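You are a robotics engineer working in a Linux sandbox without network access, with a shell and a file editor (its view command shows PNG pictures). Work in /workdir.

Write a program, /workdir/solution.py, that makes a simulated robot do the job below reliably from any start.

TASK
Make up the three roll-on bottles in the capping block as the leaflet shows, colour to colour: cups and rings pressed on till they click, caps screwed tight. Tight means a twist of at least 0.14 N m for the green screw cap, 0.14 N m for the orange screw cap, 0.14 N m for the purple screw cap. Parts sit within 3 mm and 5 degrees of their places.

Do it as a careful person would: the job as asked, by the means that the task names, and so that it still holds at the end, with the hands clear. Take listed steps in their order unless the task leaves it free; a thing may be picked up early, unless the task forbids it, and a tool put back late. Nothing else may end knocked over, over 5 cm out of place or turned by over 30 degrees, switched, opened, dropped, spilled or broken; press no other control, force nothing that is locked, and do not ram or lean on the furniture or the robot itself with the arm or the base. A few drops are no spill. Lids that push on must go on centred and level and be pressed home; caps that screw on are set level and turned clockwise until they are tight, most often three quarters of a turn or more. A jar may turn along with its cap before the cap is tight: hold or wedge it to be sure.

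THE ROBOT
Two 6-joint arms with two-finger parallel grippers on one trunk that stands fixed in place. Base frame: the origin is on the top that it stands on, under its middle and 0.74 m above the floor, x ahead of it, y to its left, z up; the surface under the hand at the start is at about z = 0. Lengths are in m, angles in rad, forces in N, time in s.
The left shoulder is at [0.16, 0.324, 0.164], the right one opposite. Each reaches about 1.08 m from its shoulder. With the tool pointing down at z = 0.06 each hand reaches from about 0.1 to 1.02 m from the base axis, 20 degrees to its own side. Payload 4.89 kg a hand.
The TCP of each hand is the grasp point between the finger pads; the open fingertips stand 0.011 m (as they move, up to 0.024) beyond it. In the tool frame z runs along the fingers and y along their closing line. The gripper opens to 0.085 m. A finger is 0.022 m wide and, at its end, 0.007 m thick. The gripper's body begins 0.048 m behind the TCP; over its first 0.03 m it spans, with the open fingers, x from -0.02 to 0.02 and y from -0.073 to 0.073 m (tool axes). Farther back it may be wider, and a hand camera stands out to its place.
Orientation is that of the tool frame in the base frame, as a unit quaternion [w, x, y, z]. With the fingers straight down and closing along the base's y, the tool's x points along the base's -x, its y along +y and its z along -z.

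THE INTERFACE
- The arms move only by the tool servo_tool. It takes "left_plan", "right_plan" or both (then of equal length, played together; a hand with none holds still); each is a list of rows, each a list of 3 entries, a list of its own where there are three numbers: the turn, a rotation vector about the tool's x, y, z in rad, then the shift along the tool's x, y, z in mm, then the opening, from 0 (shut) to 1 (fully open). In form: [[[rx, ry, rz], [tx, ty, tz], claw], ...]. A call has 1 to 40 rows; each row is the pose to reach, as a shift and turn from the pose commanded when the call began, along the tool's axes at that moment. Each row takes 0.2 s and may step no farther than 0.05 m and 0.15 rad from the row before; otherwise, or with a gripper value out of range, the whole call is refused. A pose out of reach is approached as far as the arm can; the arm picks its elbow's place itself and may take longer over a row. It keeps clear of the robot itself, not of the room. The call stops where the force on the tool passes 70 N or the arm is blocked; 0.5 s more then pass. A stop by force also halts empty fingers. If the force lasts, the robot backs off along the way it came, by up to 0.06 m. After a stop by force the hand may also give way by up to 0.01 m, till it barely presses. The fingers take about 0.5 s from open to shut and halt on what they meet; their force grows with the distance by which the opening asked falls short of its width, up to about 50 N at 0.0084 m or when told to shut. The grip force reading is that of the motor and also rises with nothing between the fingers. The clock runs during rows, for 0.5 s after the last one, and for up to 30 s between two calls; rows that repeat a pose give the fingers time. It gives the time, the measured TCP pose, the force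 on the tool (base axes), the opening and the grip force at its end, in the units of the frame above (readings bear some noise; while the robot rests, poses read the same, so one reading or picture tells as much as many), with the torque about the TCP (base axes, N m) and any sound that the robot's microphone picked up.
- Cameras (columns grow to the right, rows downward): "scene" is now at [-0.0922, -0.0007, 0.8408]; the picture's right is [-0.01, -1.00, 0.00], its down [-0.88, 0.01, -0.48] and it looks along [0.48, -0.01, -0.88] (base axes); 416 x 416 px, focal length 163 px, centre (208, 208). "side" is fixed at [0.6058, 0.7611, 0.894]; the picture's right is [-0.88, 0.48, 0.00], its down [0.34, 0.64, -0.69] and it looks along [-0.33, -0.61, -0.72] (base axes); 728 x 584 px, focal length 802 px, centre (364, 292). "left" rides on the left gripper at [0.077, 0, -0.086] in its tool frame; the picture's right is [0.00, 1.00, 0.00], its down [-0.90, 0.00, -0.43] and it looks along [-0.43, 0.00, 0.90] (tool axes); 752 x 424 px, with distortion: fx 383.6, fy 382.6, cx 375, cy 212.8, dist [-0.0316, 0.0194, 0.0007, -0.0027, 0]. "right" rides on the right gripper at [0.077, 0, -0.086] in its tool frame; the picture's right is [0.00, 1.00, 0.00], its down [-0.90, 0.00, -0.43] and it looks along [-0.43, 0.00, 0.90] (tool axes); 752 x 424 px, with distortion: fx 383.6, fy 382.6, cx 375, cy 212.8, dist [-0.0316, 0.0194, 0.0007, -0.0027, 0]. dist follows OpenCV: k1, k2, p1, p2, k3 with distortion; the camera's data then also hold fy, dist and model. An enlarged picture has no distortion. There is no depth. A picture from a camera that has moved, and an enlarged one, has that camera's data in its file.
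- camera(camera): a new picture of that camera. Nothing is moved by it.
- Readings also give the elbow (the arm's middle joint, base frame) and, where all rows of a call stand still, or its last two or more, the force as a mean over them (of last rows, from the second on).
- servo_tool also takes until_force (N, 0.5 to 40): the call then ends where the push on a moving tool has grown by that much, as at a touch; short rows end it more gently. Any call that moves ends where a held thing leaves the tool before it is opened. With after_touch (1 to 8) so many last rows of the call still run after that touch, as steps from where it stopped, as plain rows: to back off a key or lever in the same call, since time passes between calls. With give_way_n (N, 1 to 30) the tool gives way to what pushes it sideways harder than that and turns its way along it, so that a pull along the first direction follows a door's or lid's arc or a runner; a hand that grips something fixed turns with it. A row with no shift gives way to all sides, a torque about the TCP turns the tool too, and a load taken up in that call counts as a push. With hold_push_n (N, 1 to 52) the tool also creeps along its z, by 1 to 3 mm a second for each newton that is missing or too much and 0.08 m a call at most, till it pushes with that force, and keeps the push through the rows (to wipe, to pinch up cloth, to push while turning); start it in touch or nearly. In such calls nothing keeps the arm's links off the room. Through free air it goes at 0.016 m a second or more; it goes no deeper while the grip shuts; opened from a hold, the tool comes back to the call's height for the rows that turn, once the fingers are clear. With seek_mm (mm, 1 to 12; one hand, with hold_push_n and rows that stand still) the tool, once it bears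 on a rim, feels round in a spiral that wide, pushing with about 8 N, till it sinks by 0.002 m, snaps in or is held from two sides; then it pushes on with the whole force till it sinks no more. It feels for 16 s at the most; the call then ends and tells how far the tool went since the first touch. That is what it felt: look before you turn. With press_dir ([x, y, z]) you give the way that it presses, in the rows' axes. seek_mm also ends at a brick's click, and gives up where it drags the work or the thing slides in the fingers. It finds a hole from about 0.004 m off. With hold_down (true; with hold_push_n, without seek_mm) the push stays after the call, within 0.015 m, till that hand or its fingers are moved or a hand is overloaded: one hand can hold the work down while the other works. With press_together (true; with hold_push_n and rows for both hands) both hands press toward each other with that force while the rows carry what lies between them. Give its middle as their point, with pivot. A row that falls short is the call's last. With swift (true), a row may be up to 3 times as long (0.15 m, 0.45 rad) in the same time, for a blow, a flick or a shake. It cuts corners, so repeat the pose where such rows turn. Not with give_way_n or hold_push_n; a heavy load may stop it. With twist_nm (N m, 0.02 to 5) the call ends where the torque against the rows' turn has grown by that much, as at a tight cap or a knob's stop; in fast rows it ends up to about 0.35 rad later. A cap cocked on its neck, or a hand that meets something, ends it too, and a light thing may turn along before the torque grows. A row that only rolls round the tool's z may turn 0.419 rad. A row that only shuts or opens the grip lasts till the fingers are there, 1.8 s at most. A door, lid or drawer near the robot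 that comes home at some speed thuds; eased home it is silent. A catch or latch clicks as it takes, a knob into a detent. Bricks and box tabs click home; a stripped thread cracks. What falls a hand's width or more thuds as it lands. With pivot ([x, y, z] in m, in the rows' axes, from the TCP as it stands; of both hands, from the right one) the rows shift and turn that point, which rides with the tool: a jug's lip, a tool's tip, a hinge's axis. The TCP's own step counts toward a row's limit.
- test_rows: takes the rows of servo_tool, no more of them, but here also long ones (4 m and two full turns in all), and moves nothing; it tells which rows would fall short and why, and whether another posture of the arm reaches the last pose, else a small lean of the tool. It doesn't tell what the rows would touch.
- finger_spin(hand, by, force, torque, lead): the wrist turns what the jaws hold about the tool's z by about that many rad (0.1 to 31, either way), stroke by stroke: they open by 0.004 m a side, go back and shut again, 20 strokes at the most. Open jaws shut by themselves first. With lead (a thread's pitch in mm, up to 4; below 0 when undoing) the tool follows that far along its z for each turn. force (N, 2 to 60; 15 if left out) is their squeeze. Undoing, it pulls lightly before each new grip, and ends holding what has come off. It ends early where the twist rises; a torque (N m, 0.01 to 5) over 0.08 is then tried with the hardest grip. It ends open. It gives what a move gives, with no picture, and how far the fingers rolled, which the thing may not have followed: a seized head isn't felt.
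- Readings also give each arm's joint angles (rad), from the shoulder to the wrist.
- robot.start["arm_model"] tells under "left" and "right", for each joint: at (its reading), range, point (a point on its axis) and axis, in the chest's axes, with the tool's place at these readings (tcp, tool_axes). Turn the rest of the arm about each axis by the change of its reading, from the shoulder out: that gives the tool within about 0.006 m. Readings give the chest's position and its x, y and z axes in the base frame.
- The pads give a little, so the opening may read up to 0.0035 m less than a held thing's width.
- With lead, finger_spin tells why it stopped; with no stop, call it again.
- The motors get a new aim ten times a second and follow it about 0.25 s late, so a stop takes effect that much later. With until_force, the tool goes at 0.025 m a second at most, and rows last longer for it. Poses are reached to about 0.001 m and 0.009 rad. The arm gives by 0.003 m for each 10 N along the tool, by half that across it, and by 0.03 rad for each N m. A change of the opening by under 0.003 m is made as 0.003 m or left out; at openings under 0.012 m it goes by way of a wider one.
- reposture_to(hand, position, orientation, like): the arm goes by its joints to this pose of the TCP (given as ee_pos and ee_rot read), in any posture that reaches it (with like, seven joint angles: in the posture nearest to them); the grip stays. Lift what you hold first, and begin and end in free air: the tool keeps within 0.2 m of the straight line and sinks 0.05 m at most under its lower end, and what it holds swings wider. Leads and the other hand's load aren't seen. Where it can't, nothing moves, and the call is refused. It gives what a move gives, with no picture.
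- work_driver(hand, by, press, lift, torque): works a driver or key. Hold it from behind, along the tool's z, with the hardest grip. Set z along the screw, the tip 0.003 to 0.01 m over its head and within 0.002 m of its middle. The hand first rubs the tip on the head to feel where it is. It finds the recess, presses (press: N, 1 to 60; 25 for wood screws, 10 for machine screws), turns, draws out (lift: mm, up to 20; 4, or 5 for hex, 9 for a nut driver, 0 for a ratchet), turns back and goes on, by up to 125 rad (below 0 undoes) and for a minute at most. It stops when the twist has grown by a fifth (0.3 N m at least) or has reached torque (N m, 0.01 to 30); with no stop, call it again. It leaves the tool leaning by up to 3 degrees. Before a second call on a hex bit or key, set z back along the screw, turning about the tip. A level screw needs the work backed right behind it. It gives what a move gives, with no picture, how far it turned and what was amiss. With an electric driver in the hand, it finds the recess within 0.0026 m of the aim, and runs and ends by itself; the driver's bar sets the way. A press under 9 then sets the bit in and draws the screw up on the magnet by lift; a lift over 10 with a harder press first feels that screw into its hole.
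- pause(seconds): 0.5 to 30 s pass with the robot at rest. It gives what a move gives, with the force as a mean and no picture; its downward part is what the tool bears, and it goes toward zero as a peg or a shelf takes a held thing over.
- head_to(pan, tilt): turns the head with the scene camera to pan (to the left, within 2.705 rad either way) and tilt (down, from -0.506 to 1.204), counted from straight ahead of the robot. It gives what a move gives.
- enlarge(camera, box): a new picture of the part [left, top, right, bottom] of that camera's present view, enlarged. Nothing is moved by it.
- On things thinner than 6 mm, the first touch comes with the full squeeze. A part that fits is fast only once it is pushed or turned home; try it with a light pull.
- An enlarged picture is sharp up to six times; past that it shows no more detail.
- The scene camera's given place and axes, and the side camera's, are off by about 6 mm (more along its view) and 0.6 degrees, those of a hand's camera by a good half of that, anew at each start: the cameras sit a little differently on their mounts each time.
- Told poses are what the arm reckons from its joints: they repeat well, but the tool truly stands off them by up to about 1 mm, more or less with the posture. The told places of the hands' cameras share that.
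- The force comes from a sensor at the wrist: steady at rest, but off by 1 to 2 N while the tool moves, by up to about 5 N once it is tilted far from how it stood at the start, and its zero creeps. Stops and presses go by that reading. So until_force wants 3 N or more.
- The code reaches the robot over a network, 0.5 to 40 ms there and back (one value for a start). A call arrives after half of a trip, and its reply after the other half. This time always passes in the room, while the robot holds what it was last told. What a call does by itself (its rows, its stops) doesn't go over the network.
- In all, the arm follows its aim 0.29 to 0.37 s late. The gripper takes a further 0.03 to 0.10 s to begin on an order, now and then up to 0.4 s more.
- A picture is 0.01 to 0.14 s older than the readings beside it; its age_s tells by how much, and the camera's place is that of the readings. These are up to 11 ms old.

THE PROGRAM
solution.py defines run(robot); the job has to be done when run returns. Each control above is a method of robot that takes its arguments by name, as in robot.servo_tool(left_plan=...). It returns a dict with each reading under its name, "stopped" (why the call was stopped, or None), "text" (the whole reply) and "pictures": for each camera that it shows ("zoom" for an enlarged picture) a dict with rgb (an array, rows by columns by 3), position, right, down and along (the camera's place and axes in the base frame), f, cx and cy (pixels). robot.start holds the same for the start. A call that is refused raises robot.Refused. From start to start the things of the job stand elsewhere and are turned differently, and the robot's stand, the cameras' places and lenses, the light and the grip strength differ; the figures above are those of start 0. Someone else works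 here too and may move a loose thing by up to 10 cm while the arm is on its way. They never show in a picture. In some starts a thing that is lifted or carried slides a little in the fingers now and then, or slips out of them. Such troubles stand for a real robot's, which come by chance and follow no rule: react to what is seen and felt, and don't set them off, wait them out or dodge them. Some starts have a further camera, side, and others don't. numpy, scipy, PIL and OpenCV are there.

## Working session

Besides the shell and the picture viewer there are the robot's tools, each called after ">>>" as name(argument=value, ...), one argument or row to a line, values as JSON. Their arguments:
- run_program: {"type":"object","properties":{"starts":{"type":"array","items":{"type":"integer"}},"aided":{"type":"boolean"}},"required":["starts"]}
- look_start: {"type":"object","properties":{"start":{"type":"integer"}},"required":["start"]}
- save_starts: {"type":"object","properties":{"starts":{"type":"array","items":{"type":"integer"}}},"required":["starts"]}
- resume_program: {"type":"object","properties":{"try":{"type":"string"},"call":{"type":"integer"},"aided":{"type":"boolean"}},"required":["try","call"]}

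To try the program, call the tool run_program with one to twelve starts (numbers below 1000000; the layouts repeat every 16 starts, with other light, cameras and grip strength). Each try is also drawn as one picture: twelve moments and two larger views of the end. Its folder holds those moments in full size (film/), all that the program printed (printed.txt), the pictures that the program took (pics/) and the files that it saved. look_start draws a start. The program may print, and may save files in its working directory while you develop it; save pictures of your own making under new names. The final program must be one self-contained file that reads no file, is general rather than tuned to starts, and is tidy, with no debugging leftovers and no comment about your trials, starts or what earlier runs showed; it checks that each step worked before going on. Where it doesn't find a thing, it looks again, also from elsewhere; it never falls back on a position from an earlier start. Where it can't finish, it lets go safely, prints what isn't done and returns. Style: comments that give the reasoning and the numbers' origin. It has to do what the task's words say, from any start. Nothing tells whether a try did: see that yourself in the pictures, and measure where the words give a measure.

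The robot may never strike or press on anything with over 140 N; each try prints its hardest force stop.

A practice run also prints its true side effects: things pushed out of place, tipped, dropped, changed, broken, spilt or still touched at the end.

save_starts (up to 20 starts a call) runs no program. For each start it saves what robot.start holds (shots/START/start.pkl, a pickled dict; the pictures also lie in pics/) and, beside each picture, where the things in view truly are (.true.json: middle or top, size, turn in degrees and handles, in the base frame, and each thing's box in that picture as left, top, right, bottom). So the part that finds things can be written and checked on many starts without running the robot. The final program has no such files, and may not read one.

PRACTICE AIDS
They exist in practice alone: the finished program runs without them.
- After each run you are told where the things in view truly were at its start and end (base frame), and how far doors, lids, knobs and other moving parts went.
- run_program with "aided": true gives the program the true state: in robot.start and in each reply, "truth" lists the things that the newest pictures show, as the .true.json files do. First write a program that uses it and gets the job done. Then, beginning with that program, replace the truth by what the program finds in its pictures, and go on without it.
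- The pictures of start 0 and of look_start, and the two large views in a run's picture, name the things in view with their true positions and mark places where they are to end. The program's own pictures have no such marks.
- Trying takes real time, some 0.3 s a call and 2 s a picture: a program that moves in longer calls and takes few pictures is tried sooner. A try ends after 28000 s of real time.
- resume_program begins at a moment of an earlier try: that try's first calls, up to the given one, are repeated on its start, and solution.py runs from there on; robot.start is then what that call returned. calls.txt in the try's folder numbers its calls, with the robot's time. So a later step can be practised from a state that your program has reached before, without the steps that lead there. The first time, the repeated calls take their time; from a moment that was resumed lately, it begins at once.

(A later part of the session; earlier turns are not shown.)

View /workdir/view/a.png

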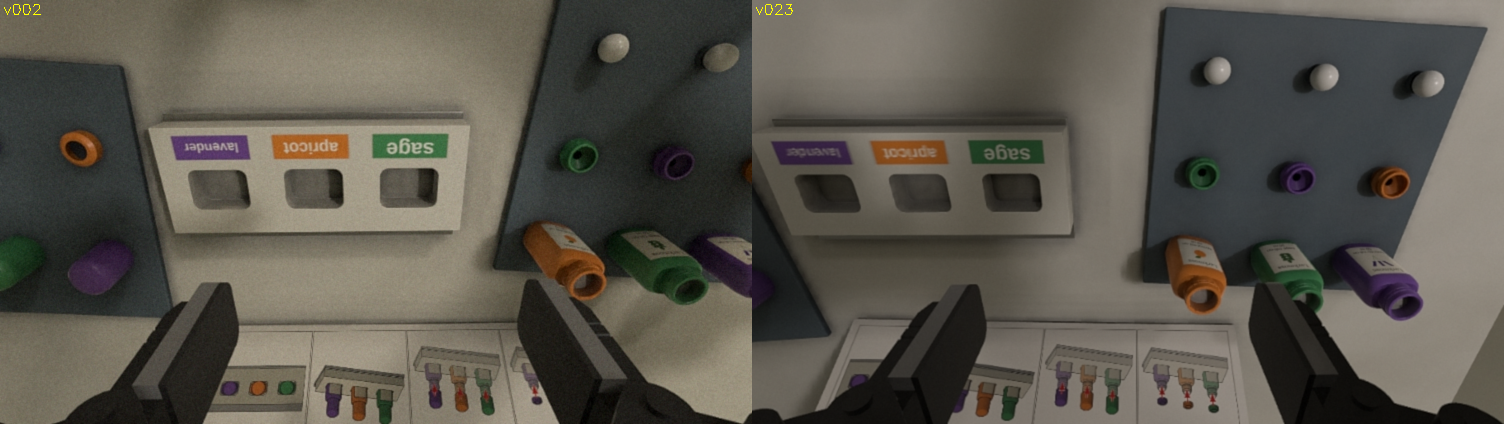

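```bash
cd /workdir && wc -l dev/p*.py solution.py
```

```text
   359 dev/p1_old.py
   637 dev/p1_vision.py
   149 dev/p2_arm.py
   491 dev/p3_job.py
    82 dev/p9_debug.py
  1359 solution.py
  3077 total
```

```bash
cd /workdir && cat dev/p1_vision.py
```

```text
"""Makes up three roll-on bottles in the capping block: bottles, cups, balls, rings, caps.

Everything is found with the two hand cameras, by fitting the parts' known shapes to the
edges in their pictures.  Lengths are in metres unless a name or comment says millimetres.
"""
from collections import namedtuple
from itertools import product

import cv2
import numpy as np
from scipy.ndimage import gaussian_filter1d
from scipy.optimize import least_squares
from scipy.spatial.transform import Rotation

MM = 1e-3
DEG = np.pi / 180
UP = np.array([0.0, 0.0, 1.0])
DOWN = np.diag([-1.0, 1.0, -1.0])   # tool axes with the fingers down, closing along the base's y
COLOURS = ("green", "orange", "purple")
MAT = 8 * MM                        # the top of the parts' mats; the bench is at z = 0


# ---------------------------------------------------------------- geometry

def turn(vector):
    return Rotation.from_rotvec(vector).as_matrix()


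def rotvec(matrix):
    return Rotation.from_matrix(matrix).as_rotvec()


def yaw(angle):
    return turn([0.0, 0.0, angle])


def pitch(angle):
    return turn([0.0, angle, 0.0])


def unit(vectors):
    return vectors / (np.linalg.norm(vectors, axis=-1, keepdims=True) + 1e-12)


def flat(vector):
    """The length of a vector seen from above."""
    return float(np.hypot(vector[0], vector[1]))


def wrapped(angle):
    return (angle + np.pi) % (2 * np.pi) - np.pi


def lean_of(axis):
    """The smallest turn, as a rotation vector, that takes the vertical into this axis."""
    return unit(np.cross(UP, axis)) * np.arccos(np.clip(axis[2], -1, 1))


class Pose(namedtuple("Pose", "p R")):
    """A frame: its origin and its axes (columns) in the frame that it is given in."""

    def out(self, points):
        return points @ self.R.T + self.p

    def into(self, points):
        return (points - self.p) @ self.R

    def __matmul__(self, other):
        return Pose(self.out(other.p), self.R @ other.R)

    def inverse(self):
        return Pose(-self.p @ self.R, self.R.T)

    def shifted(self, by):
        return Pose(self.p + by, self.R)

    def along(self, by):
        return self.shifted(by * self.R[:, 2])

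    def tilt(self):
        return float(np.arccos(np.clip(self.R[2, 2], -1, 1)))

    def heading(self):
        return float(np.arctan2(self.R[1, 0], self.R[0, 0]))


def standing(x, y, z, heading=0.0):
    return Pose(np.array([x, y, z], float), yaw(heading))


def slack(x=0.0, y=0.0, z=0.0, about_x=0.0, about_y=0.0, about_z=0.0):
    """How far a thing may be from where it is thought to be, given in mm and degrees."""
    return np.array([x * MM, y * MM, z * MM, about_x * DEG, about_y * DEG, about_z * DEG])


def rectangle(half_x, half_y, corner=0.0):
    """Points and tangents round a rectangle with rounded corners, in the plane z = 0."""
    points, tangents = [], []
    for u, s in product(np.linspace(-0.85, 0.85, 12), (-1, 1)):
        points += [[s * half_x, u * (half_y - corner), 0], [u * (half_x - corner), s * half_y, 0]]
        tangents += [[0, s, 0], [-s, 0, 0]]
    for a in (np.arange(16) + 0.5) * np.pi / 8 if corner else ():
        c, s = np.cos(a), np.sin(a)
        points.append([np.sign(c) * (half_x - corner) + corner * c, np.sign(s) * (half_y - corner) + corner * s, 0])
        tangents.append([-s, c, 0])
    return np.array(points), np.array(tangents, float)


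# ---------------------------------------------------------------- the things' shapes

class Shape:
    """A section swept round the z axis; the origin is the middle of the part's foot.

    The section is a list of (radius, height) in mm, counter-clockwise.  A third entry of 1 makes
    that ring the bottle's flattened oval: a superellipse, with the radius along y.
    """
    GRID = 10                       # cells per mm of the picture of the section that answers `contains`
    FLATTEN, POWER = 33 / 46, 3.23  # the oval's depth over its width, and its exponent

    def __init__(self, section):
        rows = np.array([tuple(row) + (0.0,) * (3 - len(row)) for row in section], float)
        self.height = rows[:, 1].max() * MM
        outer = rows[:rows[:, 1].argmax() + 1]
        self.ovals = outer[:, 1] * MM, outer[:, 2]
        self._mesh(rows * [MM, MM, 1])
        self.radius = np.hypot(*self.corners[:, :2].T).max()
        cells = np.zeros((int(rows[:, 1].max() + 3) * self.GRID, int(rows[:, 0].max() + 3) * self.GRID), np.uint8)
        cv2.fillPoly(cells, [np.round((rows[:, :2] + [0, 1]) * self.GRID).astype(np.int32)], 1)
        # Shrunk by 0.2 mm, so that a line of sight that grazes a face doesn't count as hidden.
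        self.cells = cv2.erode(cells, np.ones((5, 5), np.uint8)) > 0

    def _radius(self, x, y, oval):
        power = 2 + oval * (self.POWER - 2)
        return (np.abs(x / (1 + oval * (self.FLATTEN - 1))) ** power + np.abs(y) ** power) ** (1 / power)

    def _mesh(self, rows):
        angles = np.arange(64) * np.pi / 32
        x, y = np.cos(angles), np.sin(angles)
        reach = rows[:, :1] / self._radius(x, y, rows[:, 2:])
        v = np.dstack([reach * x, reach * y, np.broadcast_to(rows[:, 1:2], reach.shape)])
        beside, above = np.roll(v, -1, 1), np.roll(v, -1, 0)
        across = np.roll(beside, -1, 0)
        self.faces = np.stack([v, beside, across, above], 2)
        self.areas = np.cross(across - v, above - beside) / 2
        self.normals = unit(self.areas)
        self.corners = v.reshape(-1, 3)
        # Two faces that meet at more than 33 degrees are lit differently enough to show an edge.
        self.creases = (self.normals * np.roll(self.normals, 1, 0)).sum(2) < np.cos(33 * DEG)

    def contains(self, points):
        radius = self._radius(points[..., 0], points[..., 1], np.interp(points[..., 2], *self.ovals))
        i = np.clip(np.round((points[..., 2] / MM + 1) * self.GRID), 0, self.cells.shape[0] - 1)
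        j = np.clip(np.round(radius / MM * self.GRID), 0, self.cells.shape[1] - 1)
        return self.cells[i.astype(int), j.astype(int)]

    def lines(self, eye):
        """Points and tangents of the outlines and creases that face an eye in the part's frame."""
        front = (self.normals * (eye - self.faces.mean(2))).sum(2) > 0
        v, beside, above = self.faces[:, :, 0], self.faces[:, :, 1], self.faces[:, :, 3]
        below = np.roll(front, 1, 0)
        ring = ((front != below) | (self.creases & front)) & (np.linalg.norm(beside - v, axis=2) > 0.1 * MM)
        points, tangents = [(v + beside)[ring] / 2], [(beside - v)[ring]]
        side = (front != np.roll(front, 1, 1)) & self.normals.any(2)
        for a, b in zip(v[side], above[side]):
            count = int(round(np.linalg.norm(b - a) / (1.5 * MM)))
            points.append(a + np.outer((np.arange(count) + 0.5) / max(count, 1), b - a))
            tangents.append(np.tile(b - a, (count, 1)))
        return np.vstack(points), unit(np.vstack(tangents))

    def patches(self, eye):
        """Points spread over the faces that face an eye, and the area that each stands for."""
        faces, areas = self.faces[:, ::4], self.areas[:, ::4]
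        low, high = faces[:, :, :2].mean(2), faces[:, :, 2:].mean(2)
        points = np.vstack([(low + u * (high - low)).reshape(-1, 3) for u in (0.17, 0.5, 0.83)])
        shown = (np.tile(areas.reshape(-1, 3), (3, 1)) * unit(eye - points)).sum(1)
        return points[shown > 0], shown[shown > 0]

    def coloured(self, points):
        return np.ones(len(points), bool)


class Bottle(Shape):
    """Has a white label round its -x side, and looks white inside."""
    HALF, LOW, HIGH = 17.6, 10.2, 54.4      # the label's half width and its edges' heights, mm

    def _wrap(self, points):
        y = points[:, 1]
        x = -23.1 * self.FLATTEN * (1 - np.abs(y / 23.1) ** self.POWER) ** (1 / self.POWER)
        return np.c_[x, y, points[:, 0] + (self.LOW + self.HIGH) / 2] * MM

    def lines(self, eye):
        points, tangents = super().lines(eye)
        edge, along = rectangle((self.HIGH - self.LOW) / 2, self.HALF)
        label = self._wrap(edge)
        return np.vstack([points, label]), np.vstack([tangents, unit(self._wrap(edge + 0.1 * along) - label)])

    def coloured(self, points):
        x, y, z = points.T / MM
        label = (x < 0) & (np.abs(y) < self.HALF) & (z > self.LOW) & (z < self.HIGH)
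        return ~label & ~((np.hypot(x, y) < 11) & (z > 60))


# Sections measured on enlarged side views and close-ups of the parts.
SHAPES = {
    "bottle": Bottle([(0, 0, 1), (21, 0, 1), (22.2, 1.5, 1), (23, 4, 1), (23, 30, 1), (23, 56, 1), (22, 62.5, 1),
                      (19, 66, 1), (14.15, 66.2), (14.15, 69.5), (14.7, 71), (14.7, 76), (14.15, 77.5), (14.15, 80),
                      (11.45, 80), (11.45, 68.5), (0, 68.5)]),
    "cup": Shape([(8, 0), (10.3, 0), (11, 1), (11, 9), (14.35, 9), (14.35, 14.5), (12.4, 14.5), (12.4, 19.3),
                  (11.8, 19.9), (10.4, 19.9), (10.4, 14.35), (3.85, 9.8), (3.85, 9), (8, 9)]),
    "ball": Shape([(10 * np.sin(a), 10 - 10 * np.cos(a)) for a in np.linspace(0, np.pi, 21)]),
    "ring": Shape([(12.9, 0), (14.65, 0), (14.65, 8.6), (11.5, 11.1), (8.8, 11.1), (12.9, 5.5)]),
    "cap": Shape([(15.3, 0), (18.15, 0), (18.15, 35.2), (17.3, 38.7), (15.9, 40.4), (14.1, 41.7), (7, 43.6), (0, 44),
                  (0, 42), (15.3, 36)]),
}


class Block:
    """The capping block.  Its origin is on the bench under the middle pocket; x points away from the labels."""
    HALF = np.array([0.058, 0.124])
    PITCH, FLOOR = 78 * MM, 14 * MM         # from pocket to pocket; the height of a pocket's floor
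    LABEL = -36 * MM                        # the labels' x; they measure 20 by 60 mm
    radius, height = 0.137, 36 * MM

    def contains(self, points):
        return (np.abs(points[..., :2]) < self.HALF).all(-1) & (points[..., 2] < self.height - 0.5 * MM)

    def label(self, slot):
        return np.array([self.LABEL, slot * self.PITCH, self.height])

    def lines(self, eye):
        label, pocket = rectangle(9.85 * MM, 29.7 * MM), rectangle(17.5 * MM, 24 * MM, 7.4 * MM)
        points = [np.vstack([label[0] + self.label(slot), pocket[0] + self.label(slot) * [0, 1, 1]])
                  for slot in (-1, 0, 1)]
        return np.vstack(points), np.vstack([label[1], pocket[1]] * 3)


BLOCK = Block()


def tip_depth(opening):
    """How far the fingertips stand beyond the TCP: they swing on links 57 mm long."""
    return -0.0325 + np.sqrt(0.05715 ** 2 - (0.5 * opening - 0.0056) ** 2)


class Fingers:
    """The pads and their links, in the tool's frame, as something that hides what lies behind it."""
    radius, height = 0.09, 0.0

    def __init__(self, opening):
        self.half, self.tip = opening / 2, tip_depth(opening)

    def contains(self, points):
        x, y, back = np.abs(points[..., 0]), np.abs(points[..., 1]) - self.half, self.tip - points[..., 2]
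        pad = (x < 0.012) & (y > -0.0006) & (y < 0.0085) & (back > -0.001)
        link = (x < 0.012) & (y > 0) & (y < 0.015) & (back > 0.005)
        knuckle = (x < 0.021) & (y > -0.001) & (y < 0.045) & (back > 0.033)
        return pad | link | knuckle


def hidden(points, eye, solids):
    """Which points an eye can't see for the solids, a list of (shape, pose)."""
    result = np.zeros(len(points), bool)
    ways = unit(eye - points)
    for shape, pose in solids:
        middle, reach = pose.out(UP * shape.height / 2), np.hypot(shape.radius, shape.height / 2)
        along = ((middle - points) * ways).sum(1)
        near = ~result & (np.linalg.norm(points + along[:, None] * ways - middle, axis=1) < reach)
        if near.any():
            steps = np.clip(along[near, None] + np.linspace(-reach, reach, 90), 0.3 * MM, None)
            result[near] = shape.contains(pose.into(points[near, None] + steps[..., None] * ways[near, None])).any(1)
    return result


# ---------------------------------------------------------------- pictures

def sample(image, pixels):
    grid = pixels.astype(np.float32).reshape(len(pixels), -1, 2)
    values = cv2.remap(image, grid[..., 0], grid[..., 1], cv2.INTER_LINEAR, borderMode=cv2.BORDER_REPLICATE)
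    return values.reshape(pixels.shape[:-1] + image.shape[2:])


def white_of(rgb):
    """The colour of the light: that of the brightest pale things in view (bench, block, labels)."""
    pixels = cv2.blur(rgb.astype(np.float32), (3, 3))[::4, ::4].reshape(-1, 3)
    pale = pixels[(pixels.min(1) > 0.55 * pixels.max(1)) & (pixels.max(1) < 250)]
    white = np.median(pale[pale.sum(1) >= np.percentile(pale.sum(1), 80)], 0)
    return white / white.mean()


class View:
    """A picture with its camera.  `mount` is how far the camera truly sits from its told place."""

    def __init__(self, picture, mount, white, fingers):
        self.picture, self.rgb = picture, picture["rgb"].astype(np.float32)
        self.size = np.array(self.rgb.shape[1::-1])
        axes = np.array([picture["right"], picture["down"], picture["along"]]).T
        self.told = Pose(np.array(picture["position"], float), turn(rotvec(axes)))
        self.f = np.array([picture["f"], picture.get("fy", picture["f"])])
        self.centre = np.array([picture["cx"], picture["cy"]]) - 0.5    # told from the first pixel's corner
        self.dist = np.array(picture.get("dist", np.zeros(5)), float)
        self.remount(mount)
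        self.fingers = fingers
        self.balanced = cv2.GaussianBlur(self.rgb, (0, 0), 1.0) / white.astype(np.float32)
        self.tints = {}

    def remount(self, mount):
        self.camera = self.told @ Pose(mount[:3], turn(mount[3:6]))
        self.eye = self.camera.p

    def project(self, points):
        q = self.camera.into(points)
        x, y = (np.clip(q[..., k] / np.maximum(q[..., 2], MM), -3, 3) for k in (0, 1))
        k1, k2, p1, p2, k3 = self.dist
        r2 = x * x + y * y
        grow = 1 + np.minimum(r2, 2) * (k1 + np.minimum(r2, 2) * (k2 + np.minimum(r2, 2) * k3))
        bent = [x * grow + 2 * p1 * x * y + p2 * (r2 + 2 * x * x), y * grow + p1 * (r2 + 2 * y * y) + 2 * p2 * x * y]
        return np.stack(bent, -1) * self.f + self.centre

    def on_level(self, pixels, z):
        """Where the pixels' lines of sight meet the level z."""
        plain = cv2.undistortPoints(((pixels - self.centre) / self.f).reshape(-1, 1, 2), np.eye(3), self.dist)[:, 0]
        rays = np.c_[plain, np.ones(len(plain))] @ self.camera.R.T
        places = self.eye + rays * (z - self.eye[2]) / np.minimum(rays[:, 2:], -0.05)
        return places.reshape(pixels.shape[:-1] + (3,))

    def within(self, pixels, margin=4):
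        return ((pixels > margin) & (pixels < self.size - 1 - margin)).all(-1)

    def sees(self, points, solids):
        return self.within(self.project(points)) & ~hidden(points, self.eye, [self.fingers, *solids])

    def scale(self, points):
        """Pixels per metre at these points."""
        return self.f[0] / self.camera.into(points)[..., 2]

    def tint(self, colour):
        """About 1 on plastic of that colour, lit or shaded, and 0 on everything otherwise coloured."""
< truncated lines 338-342 >
...4 * (top - 6 - self.balanced.min(-1)) / top, 2 * top / np.percentile(top, 95))
            elif colour == "green":
                raw = (g - np.maximum(r, b)) / top / 0.4
            elif colour == "purple":
                raw = np.minimum(b - g, 3 * (r - g)) / top / 0.5
            else:
                raw = np.minimum(r - b, 2 * (r - g)) / top / 0.8
            self.tints[colour] = np.clip((raw - 0.2) / 0.5, 0, 1).astype(np.float32)
        return self.tints[colour]

    def slopes(self, blur):
        """The products of the picture's slopes (xx, xy, yy), summed over the colours."""
        soft = cv2.GaussianBlur(self.rgb, (0, 0), blur)
        x, y = (cv2.Sobel(soft, -1, *order, scale=blur / 8) for order in ((1, 0), (0, 1)))
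        return np.dstack([(x * x).sum(2), (x * y).sum(2), (y * y).sum(2)])

    def normals(self, points, tangents):
        pixels = self.project(points)
        along = unit(self.project(points + 0.1 * MM * tangents) - pixels)
        return pixels, along, np.c_[along[:, 1], -along[:, 0]]

    def edges(self, points, tangents, reach):
        """For each point of a line: the best edge within `reach` pixels, the line's normal and a weight."""
        pixels, along, normal = self.normals(points, tangents)
        steps = np.arange(-int(2 * reach) - 7, int(2 * reach) + 8) / 2
        strip = pixels[:, None] + steps[:, None] * normal[:, None]
        profile = np.mean([sample(self.rgb, strip + k * along[:, None]) for k in np.arange(-2, 3)], 0)
        slope = 2 * np.linalg.norm(gaussian_filter1d(profile, 1.8, axis=1, order=1), axis=2)[:, 5:-5]
        steps = steps[6:-6]
        middle = slope[:, 1:-1]
        score = middle * (middle >= slope[:, :-2]) * (middle > slope[:, 2:]) * np.exp(-0.5 * (steps / reach) ** 2)
        rows, best = np.arange(len(score)), score.argmax(1)
        a, b, c = (slope[rows, best + k] for k in range(3))
        found = (score.max(1) > 0) & self.within(pixels)
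        offset = np.where(found, steps[best] + 0.25 * (a - c) / np.minimum(a - 2 * b + c, -1e-6), 0)
        # Grain makes slopes of up to 2 levels a pixel; from 6 on an edge is certain.
        return pixels + offset[:, None] * normal, normal, found * np.clip((b - 2) / 4, 0, 1)

    def lines(self, solids, others):
        """Points and tangents of the solids' lines that are in view, in the base frame."""
        each = [(pose, *shape.lines(pose.into(self.eye))) for shape, pose in solids]
        points = np.vstack([pose.out(points) for pose, points, _ in each])
        tangents = np.vstack([tangents @ pose.R.T for pose, _, tangents in each])
        seen = self.sees(points, [*solids, *others])
        return points[seen], tangents[seen]

    def patches(self, shape, pose, others):
        """Of a part's patches in view: pixels, areas in pixels, which are coloured, and their share of its face."""
        points, areas = shape.patches(pose.into(self.eye))
        placed = pose.out(points)
        outer = ~hidden(placed, self.eye, [(shape, pose)])
        seen = outer & self.sees(placed, others)
        slant = unit(placed[seen] - self.eye) @ self.camera.R[:, 2]
        return (self.project(placed[seen]), areas[seen] * self.scale(placed[seen]) ** 2 / slant,
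                shape.coloured(points[seen]), areas[seen].sum() / areas[outer].sum())

    def cover(self, shape, pose, colour, others=()):
        """The share of a part that is in view, and the share of that which has the colour it should have."""
        pixels, areas, coloured, share = self.patches(shape, pose, others)
        if not len(pixels):
            return 0.0, 0.0
        return share, np.average((sample(self.tint(colour), pixels) > 0.4) == coloured, weights=areas)


# ---------------------------------------------------------------- fitting shapes to pictures

Fit = namedtuple("Fit", "pose agree")


def motion(solids, axes, change):
    """A shift along, and turn about, the given axes through the first solid's middle."""
    shape, pose = solids[0]
    pivot, R = pose.out(UP * shape.height / 2), turn(axes @ change[3:])
    return Pose(pivot + axes @ change[:3] - R @ pivot, R)


def carried(solids, by):
    return [(shape, by @ pose) for shape, pose in solids]


def fit(view, solids, doubt, others=(), axes=np.eye(3), start=np.zeros(6), reach=1.2 * MM):
    """Lays the lines of solids that are fixed to each other on the picture's edges.

    `doubt` is their slack along `axes`.  Gives the first one's pose and the share of the lines that
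    have an edge within a pixel.
    """
    doubt = np.maximum(doubt, 1e-7)
    x, agree = start / doubt, 0.0
    first = max(reach * view.scale(solids[0][1].p), 2.5)
    for pixels in (*np.geomspace(first, 2.0, 3), 1.5):
        now = motion(solids, axes, x * doubt)
        points, tangents = view.lines(carried(solids, now), others)
        if len(points) < 12:
            return Fit(now @ solids[0][1], 0.0)
        edge, normal, weight = view.edges(points, tangents, pixels)
        points = now.into(points)

        def misses(x):
            return ((view.project(motion(solids, axes, x * doubt).out(points)) - edge) * normal).sum(1)

        miss = misses(x)
        jacobian = np.stack([(misses(x + 0.01 * e) - miss) / 0.01 for e in np.eye(6)], 1)
        step = np.zeros(6)
        for width in np.geomspace(pixels, pixels / 3, 5):
            # Neighbouring points err together, so all of them count as some 25 of 0.3 pixels each.
            w = weight / (1 + ((miss + jacobian @ step) / width) ** 2) ** 2 * 25 / len(points) / 0.3 ** 2
            step = -np.linalg.solve(jacobian.T @ (w[:, None] * jacobian) + np.eye(6), jacobian.T @ (w * miss) + x)
        x = x + step
        agree = float(np.mean(weight * (np.abs(miss + jacobian @ step) < 1.0)))
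    return Fit(motion(solids, axes, x * doubt) @ solids[0][1], agree)


def find(view, solids, doubt, others=(), axes=np.eye(3)):
    """As `fit`, but first tries a grid of poses out to twice the slack, as a part has many like edges."""
    step = slack(1.2, 1.2, 1.2, 6, 6, 6)
    grid = [np.arange(-n, n + 1) for n in (2 * doubt / step).astype(int)]
    shifts = np.array(list(product(*grid[:3])))
    slopes = view.slopes(max(1.0, 0.4 * MM * view.scale(solids[0][1].p)))
    cells, scores = [], []
    for turns in product(*grid[3:]):
        points, tangents = view.lines(carried(solids, motion(solids, axes, np.r_[0, 0, 0, turns] * step)), others)
        if len(points) >= 12:
            some = slice(None, None, 1 + len(points) // 150)
            x, y = view.normals(points[some], tangents[some])[2].T
            at = sample(slopes, view.project(points[some] + (shifts * step[:3] @ axes.T)[:, None]))
            # Near 1 on an edge that runs along the line, whatever its contrast above the grain's.
            across = at[..., 0] * x * x + 2 * at[..., 1] * x * y + at[..., 2] * y * y
            scores.append((across / (at[..., 0] + at[..., 2] + 16)).mean(1))
            cells.append(np.c_[shifts, np.tile(turns, (len(shifts), 1))])
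    best = fit(view, solids, doubt, others, axes)
    if cells:
        cells, scores = np.vstack(cells), np.concatenate(scores)
        for _ in range(3):
            cell = cells[scores.argmax()]
            scores[np.abs(cells - cell).max(1) <= 1] = 0
            other = fit(view, solids, doubt, others, axes, cell * step)
            best = other if other.agree > best.agree + 0.02 else best
    return best


# ---------------------------------------------------------------- finding things anew

class Thing(namedtuple("Thing", "kind colour pose score")):
    """A part that has been seen."""

    @property
    def solid(self):
        return SHAPES[self.kind], self.pose

    @property
    def middle(self):
        return self.pose.out(UP * SHAPES[self.kind].height / 2)


Blob = namedtuple("Blob", "colour centre area mask")


def blobs(view, colour, known=np.False_):
    """The patches of a colour outside the known ones, less the pixel by which blur spreads them over the dark mats."""
    inner = cv2.erode(view.tint(colour), cv2.getStructuringElement(cv2.MORPH_CROSS, (3, 3)))
    _, numbers, stats, centres = cv2.connectedComponentsWithStats(((inner > 0.6) & ~known).astype(np.uint8))
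    return [Blob(colour, centres[k], stats[k, cv2.CC_STAT_AREA], (numbers == k).astype(np.float32))
            for k in range(1, len(stats)) if stats[k, cv2.CC_STAT_AREA] > 100]


def lay_on(view, blob, kind, R, others):
    """A guess that a blob is such a part, turned by R and resting at about the mats' height.

    Its score is the share of their joint area that the blob and the part's coloured faces have in common.
    """
    shape = SHAPES[kind]
    middle = R @ UP * shape.height / 2
    level = MAT / 2 + middle[2] - (shape.corners @ R[2]).min()
    pose, score = Pose(view.on_level(blob.centre, level) - middle, R), 0.0
    for reach in (16, 4):
        pixels, areas, coloured, share = view.patches(shape, pose, others)
        area = areas @ coloured
        if share < 0.5 or not 0.4 < area / blob.area < 2.5:
            return Thing(kind, blob.colour, pose, 0.0)
        shifts = np.array(list(product(np.linspace(-reach, reach, 9), repeat=2)))
        common = sample(blob.mask, pixels + shifts[:, None]) @ (areas * coloured)
        common -= 0.01 * np.linalg.norm(shifts, axis=1)
        centre = view.project(pose.p + middle) + shifts[common.argmax()]
        pose, score = Pose(view.on_level(centre, level) - middle, R), common.max() / (area + blob.area - common.max())
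    return Thing(kind, blob.colour, pose, score)


def rests(kind):
    """The ways in which a part can rest."""
    return [yaw(a * DEG) for a in range(0, 360, 20)] if kind == "bottle" else [np.eye(3)]


def identify(view, blob, kinds, others):
    """The part that a blob most likely is; its score is 0 if it isn't like any of those kinds."""
    guesses = [lay_on(view, blob, kind, R, others) for kind in ("bottle", "cup", "ring", "cap") for R in rests(kind)]
    guesses = sorted(guesses, key=lambda thing: -thing.score)[:3]
    guesses = [guess for guess in guesses if guess.score > max(0.45, 0.85 * guesses[0].score)]
    things = [Thing(None, blob.colour, None, 0.0)]
    if any(guess.kind in kinds for guess in guesses):
        for guess in guesses:
            doubt = slack(2, 2, 3, about_z=8 * (guess.kind == "bottle"))
            pose, agree = find(view, [guess.solid], doubt, others)
            things.append(guess._replace(pose=pose, score=guess.score * agree))
    return max(things, key=lambda thing: thing.score)


def spot_balls(view, others):
    """Balls, which may be as pale as the bench: each edge votes for the centres that it could lie round."""
    slopes = view.slopes(1.2)
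    strength = slopes[..., 0] + slopes[..., 2]
    rows, columns = np.nonzero(strength > 9)
    xx, xy, yy = slopes[rows, columns].T
    angle = np.arctan2(2 * xy, xx - yy) / 2
    pixels, normal = np.c_[columns, rows].astype(float), np.c_[np.cos(angle), np.sin(angle)]
    level = MAT + 0.011
    # Away from the picture's middle a ball is drawn out along the radius.
    stretch = np.sqrt(1 + (((pixels - view.centre) / view.f * normal).sum(1)) ** 2)
    radius = 0.01 * view.scale(view.on_level(pixels, level)) * stretch
    votes = np.zeros(strength.shape, np.float32)
    for sign in (-1, 1):
        at = np.round(pixels + sign * radius[:, None] * normal).astype(int)
        inside = view.within(at)
        np.add.at(votes, (at[inside, 1], at[inside, 0]), 1 / np.maximum(radius[inside], 6))
    votes = cv2.GaussianBlur(votes, (0, 0), 2.5) * cv2.blur(view.tint("white"), (15, 15))
    balls = []
    for _ in range(8):
        peak = cv2.minMaxLoc(votes)[3]
        cv2.circle(votes, peak, 15, 0, -1)
        guess = Pose(view.on_level(np.array(peak, float), level) - 0.01 * UP, np.eye(3))
        pose, agree = fit(view, [(SHAPES["ball"], guess)], slack(3, 3, 4), others, reach=2.5 * MM)
        seen, right = view.cover(SHAPES["ball"], pose, "white", others)
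        if seen > 0.8:
            balls.append(Thing("ball", "white", pose, agree * right))
    return balls


def spot_labels(view):
    """The middles of the block's labels by their colours: flat patches of about 60 by 20 mm at its top."""
    labels = {}
    for colour in COLOURS:
        for blob in blobs(view, colour):
            patch = cv2.convexHull((view.on_level(np.argwhere(blob.mask)[:, ::-1], BLOCK.height)[:, :2] / MM).astype(np.float32))
            middle, sides, _ = cv2.minAreaRect(patch)
            square = cv2.contourArea(patch) > 0.88 * sides[0] * sides[1]
            if square and 52 < max(sides) < 63 and 13 < min(sides) < 22:    # a blob lacks its rim
                labels[colour] = np.r_[np.array(middle) * MM, BLOCK.height]
    return labels


def block_from(labels, slots):
    """The block's pose from two or more labels whose slots (-1, 0, 1 along its y) are known, or None."""
    ordered = sorted(labels, key=slots.get)
    if len(ordered) < 2:
        return None
    along = labels[ordered[-1]] - labels[ordered[0]]
    R = yaw(np.arctan2(-along[0], along[1]))
    places = np.array([labels[colour] - R @ BLOCK.label(slots[colour]) for colour in ordered])
    return Pose(places.mean(0), R) if np.ptp(places, axis=0).max() < 8 * MM else None


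def calibrate(views, block, slots, others):
    """The camera's true mount and the block's pose, from views of the block at several heights and turns.

    Gives also the worst view's agreement, which is poor if the block was moved between them.
    """
    doubt = slack(4, 4, 4, 0.4, 0.4, 0.4)   # the makers' figures for a hand camera's mount
    x = np.r_[np.zeros(6), block.p[:2], block.heading()]

    def posed(x):
        for view in views:
            view.remount(x)
        return standing(x[6], x[7], 0.0, x[8])

    def solve(misses, x, width):
        return least_squares(lambda x: np.concatenate([*misses(posed(x)), width * x[:6] / doubt]), x,
                             x_scale=MM, loss="cauchy", f_scale=width).x

    posed(x)
    marks = [(view, BLOCK.label(slots[colour]), view.project(label))
             for view in views for colour, label in spot_labels(view).items()]
    x = solve(lambda pose: [view.project(pose.out(point)) - pixel for view, point, pixel in marks], x, 3.0)
    for reach in (6, 4, 2, 2):
        pose, found = posed(x), []
        for view in views:
            points, tangents = view.lines([(BLOCK, pose)], others)
            if len(points) < 12:
                return x[:6], pose, 0.0
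            found.append((view, pose.into(points), *view.edges(points, tangents, reach)))

        def misses(pose):
            return [((view.project(pose.out(points)) - edge) * normal).sum(1) * (weight > 0.3)
                    for view, points, edge, normal, weight in found]

        x = solve(misses, x, 0.3)
    agree = min(np.mean((np.abs(miss) < 1.5) * seen[-1]) for miss, seen in zip(misses(posed(x)), found))
    return x[:6], posed(x), agree
```

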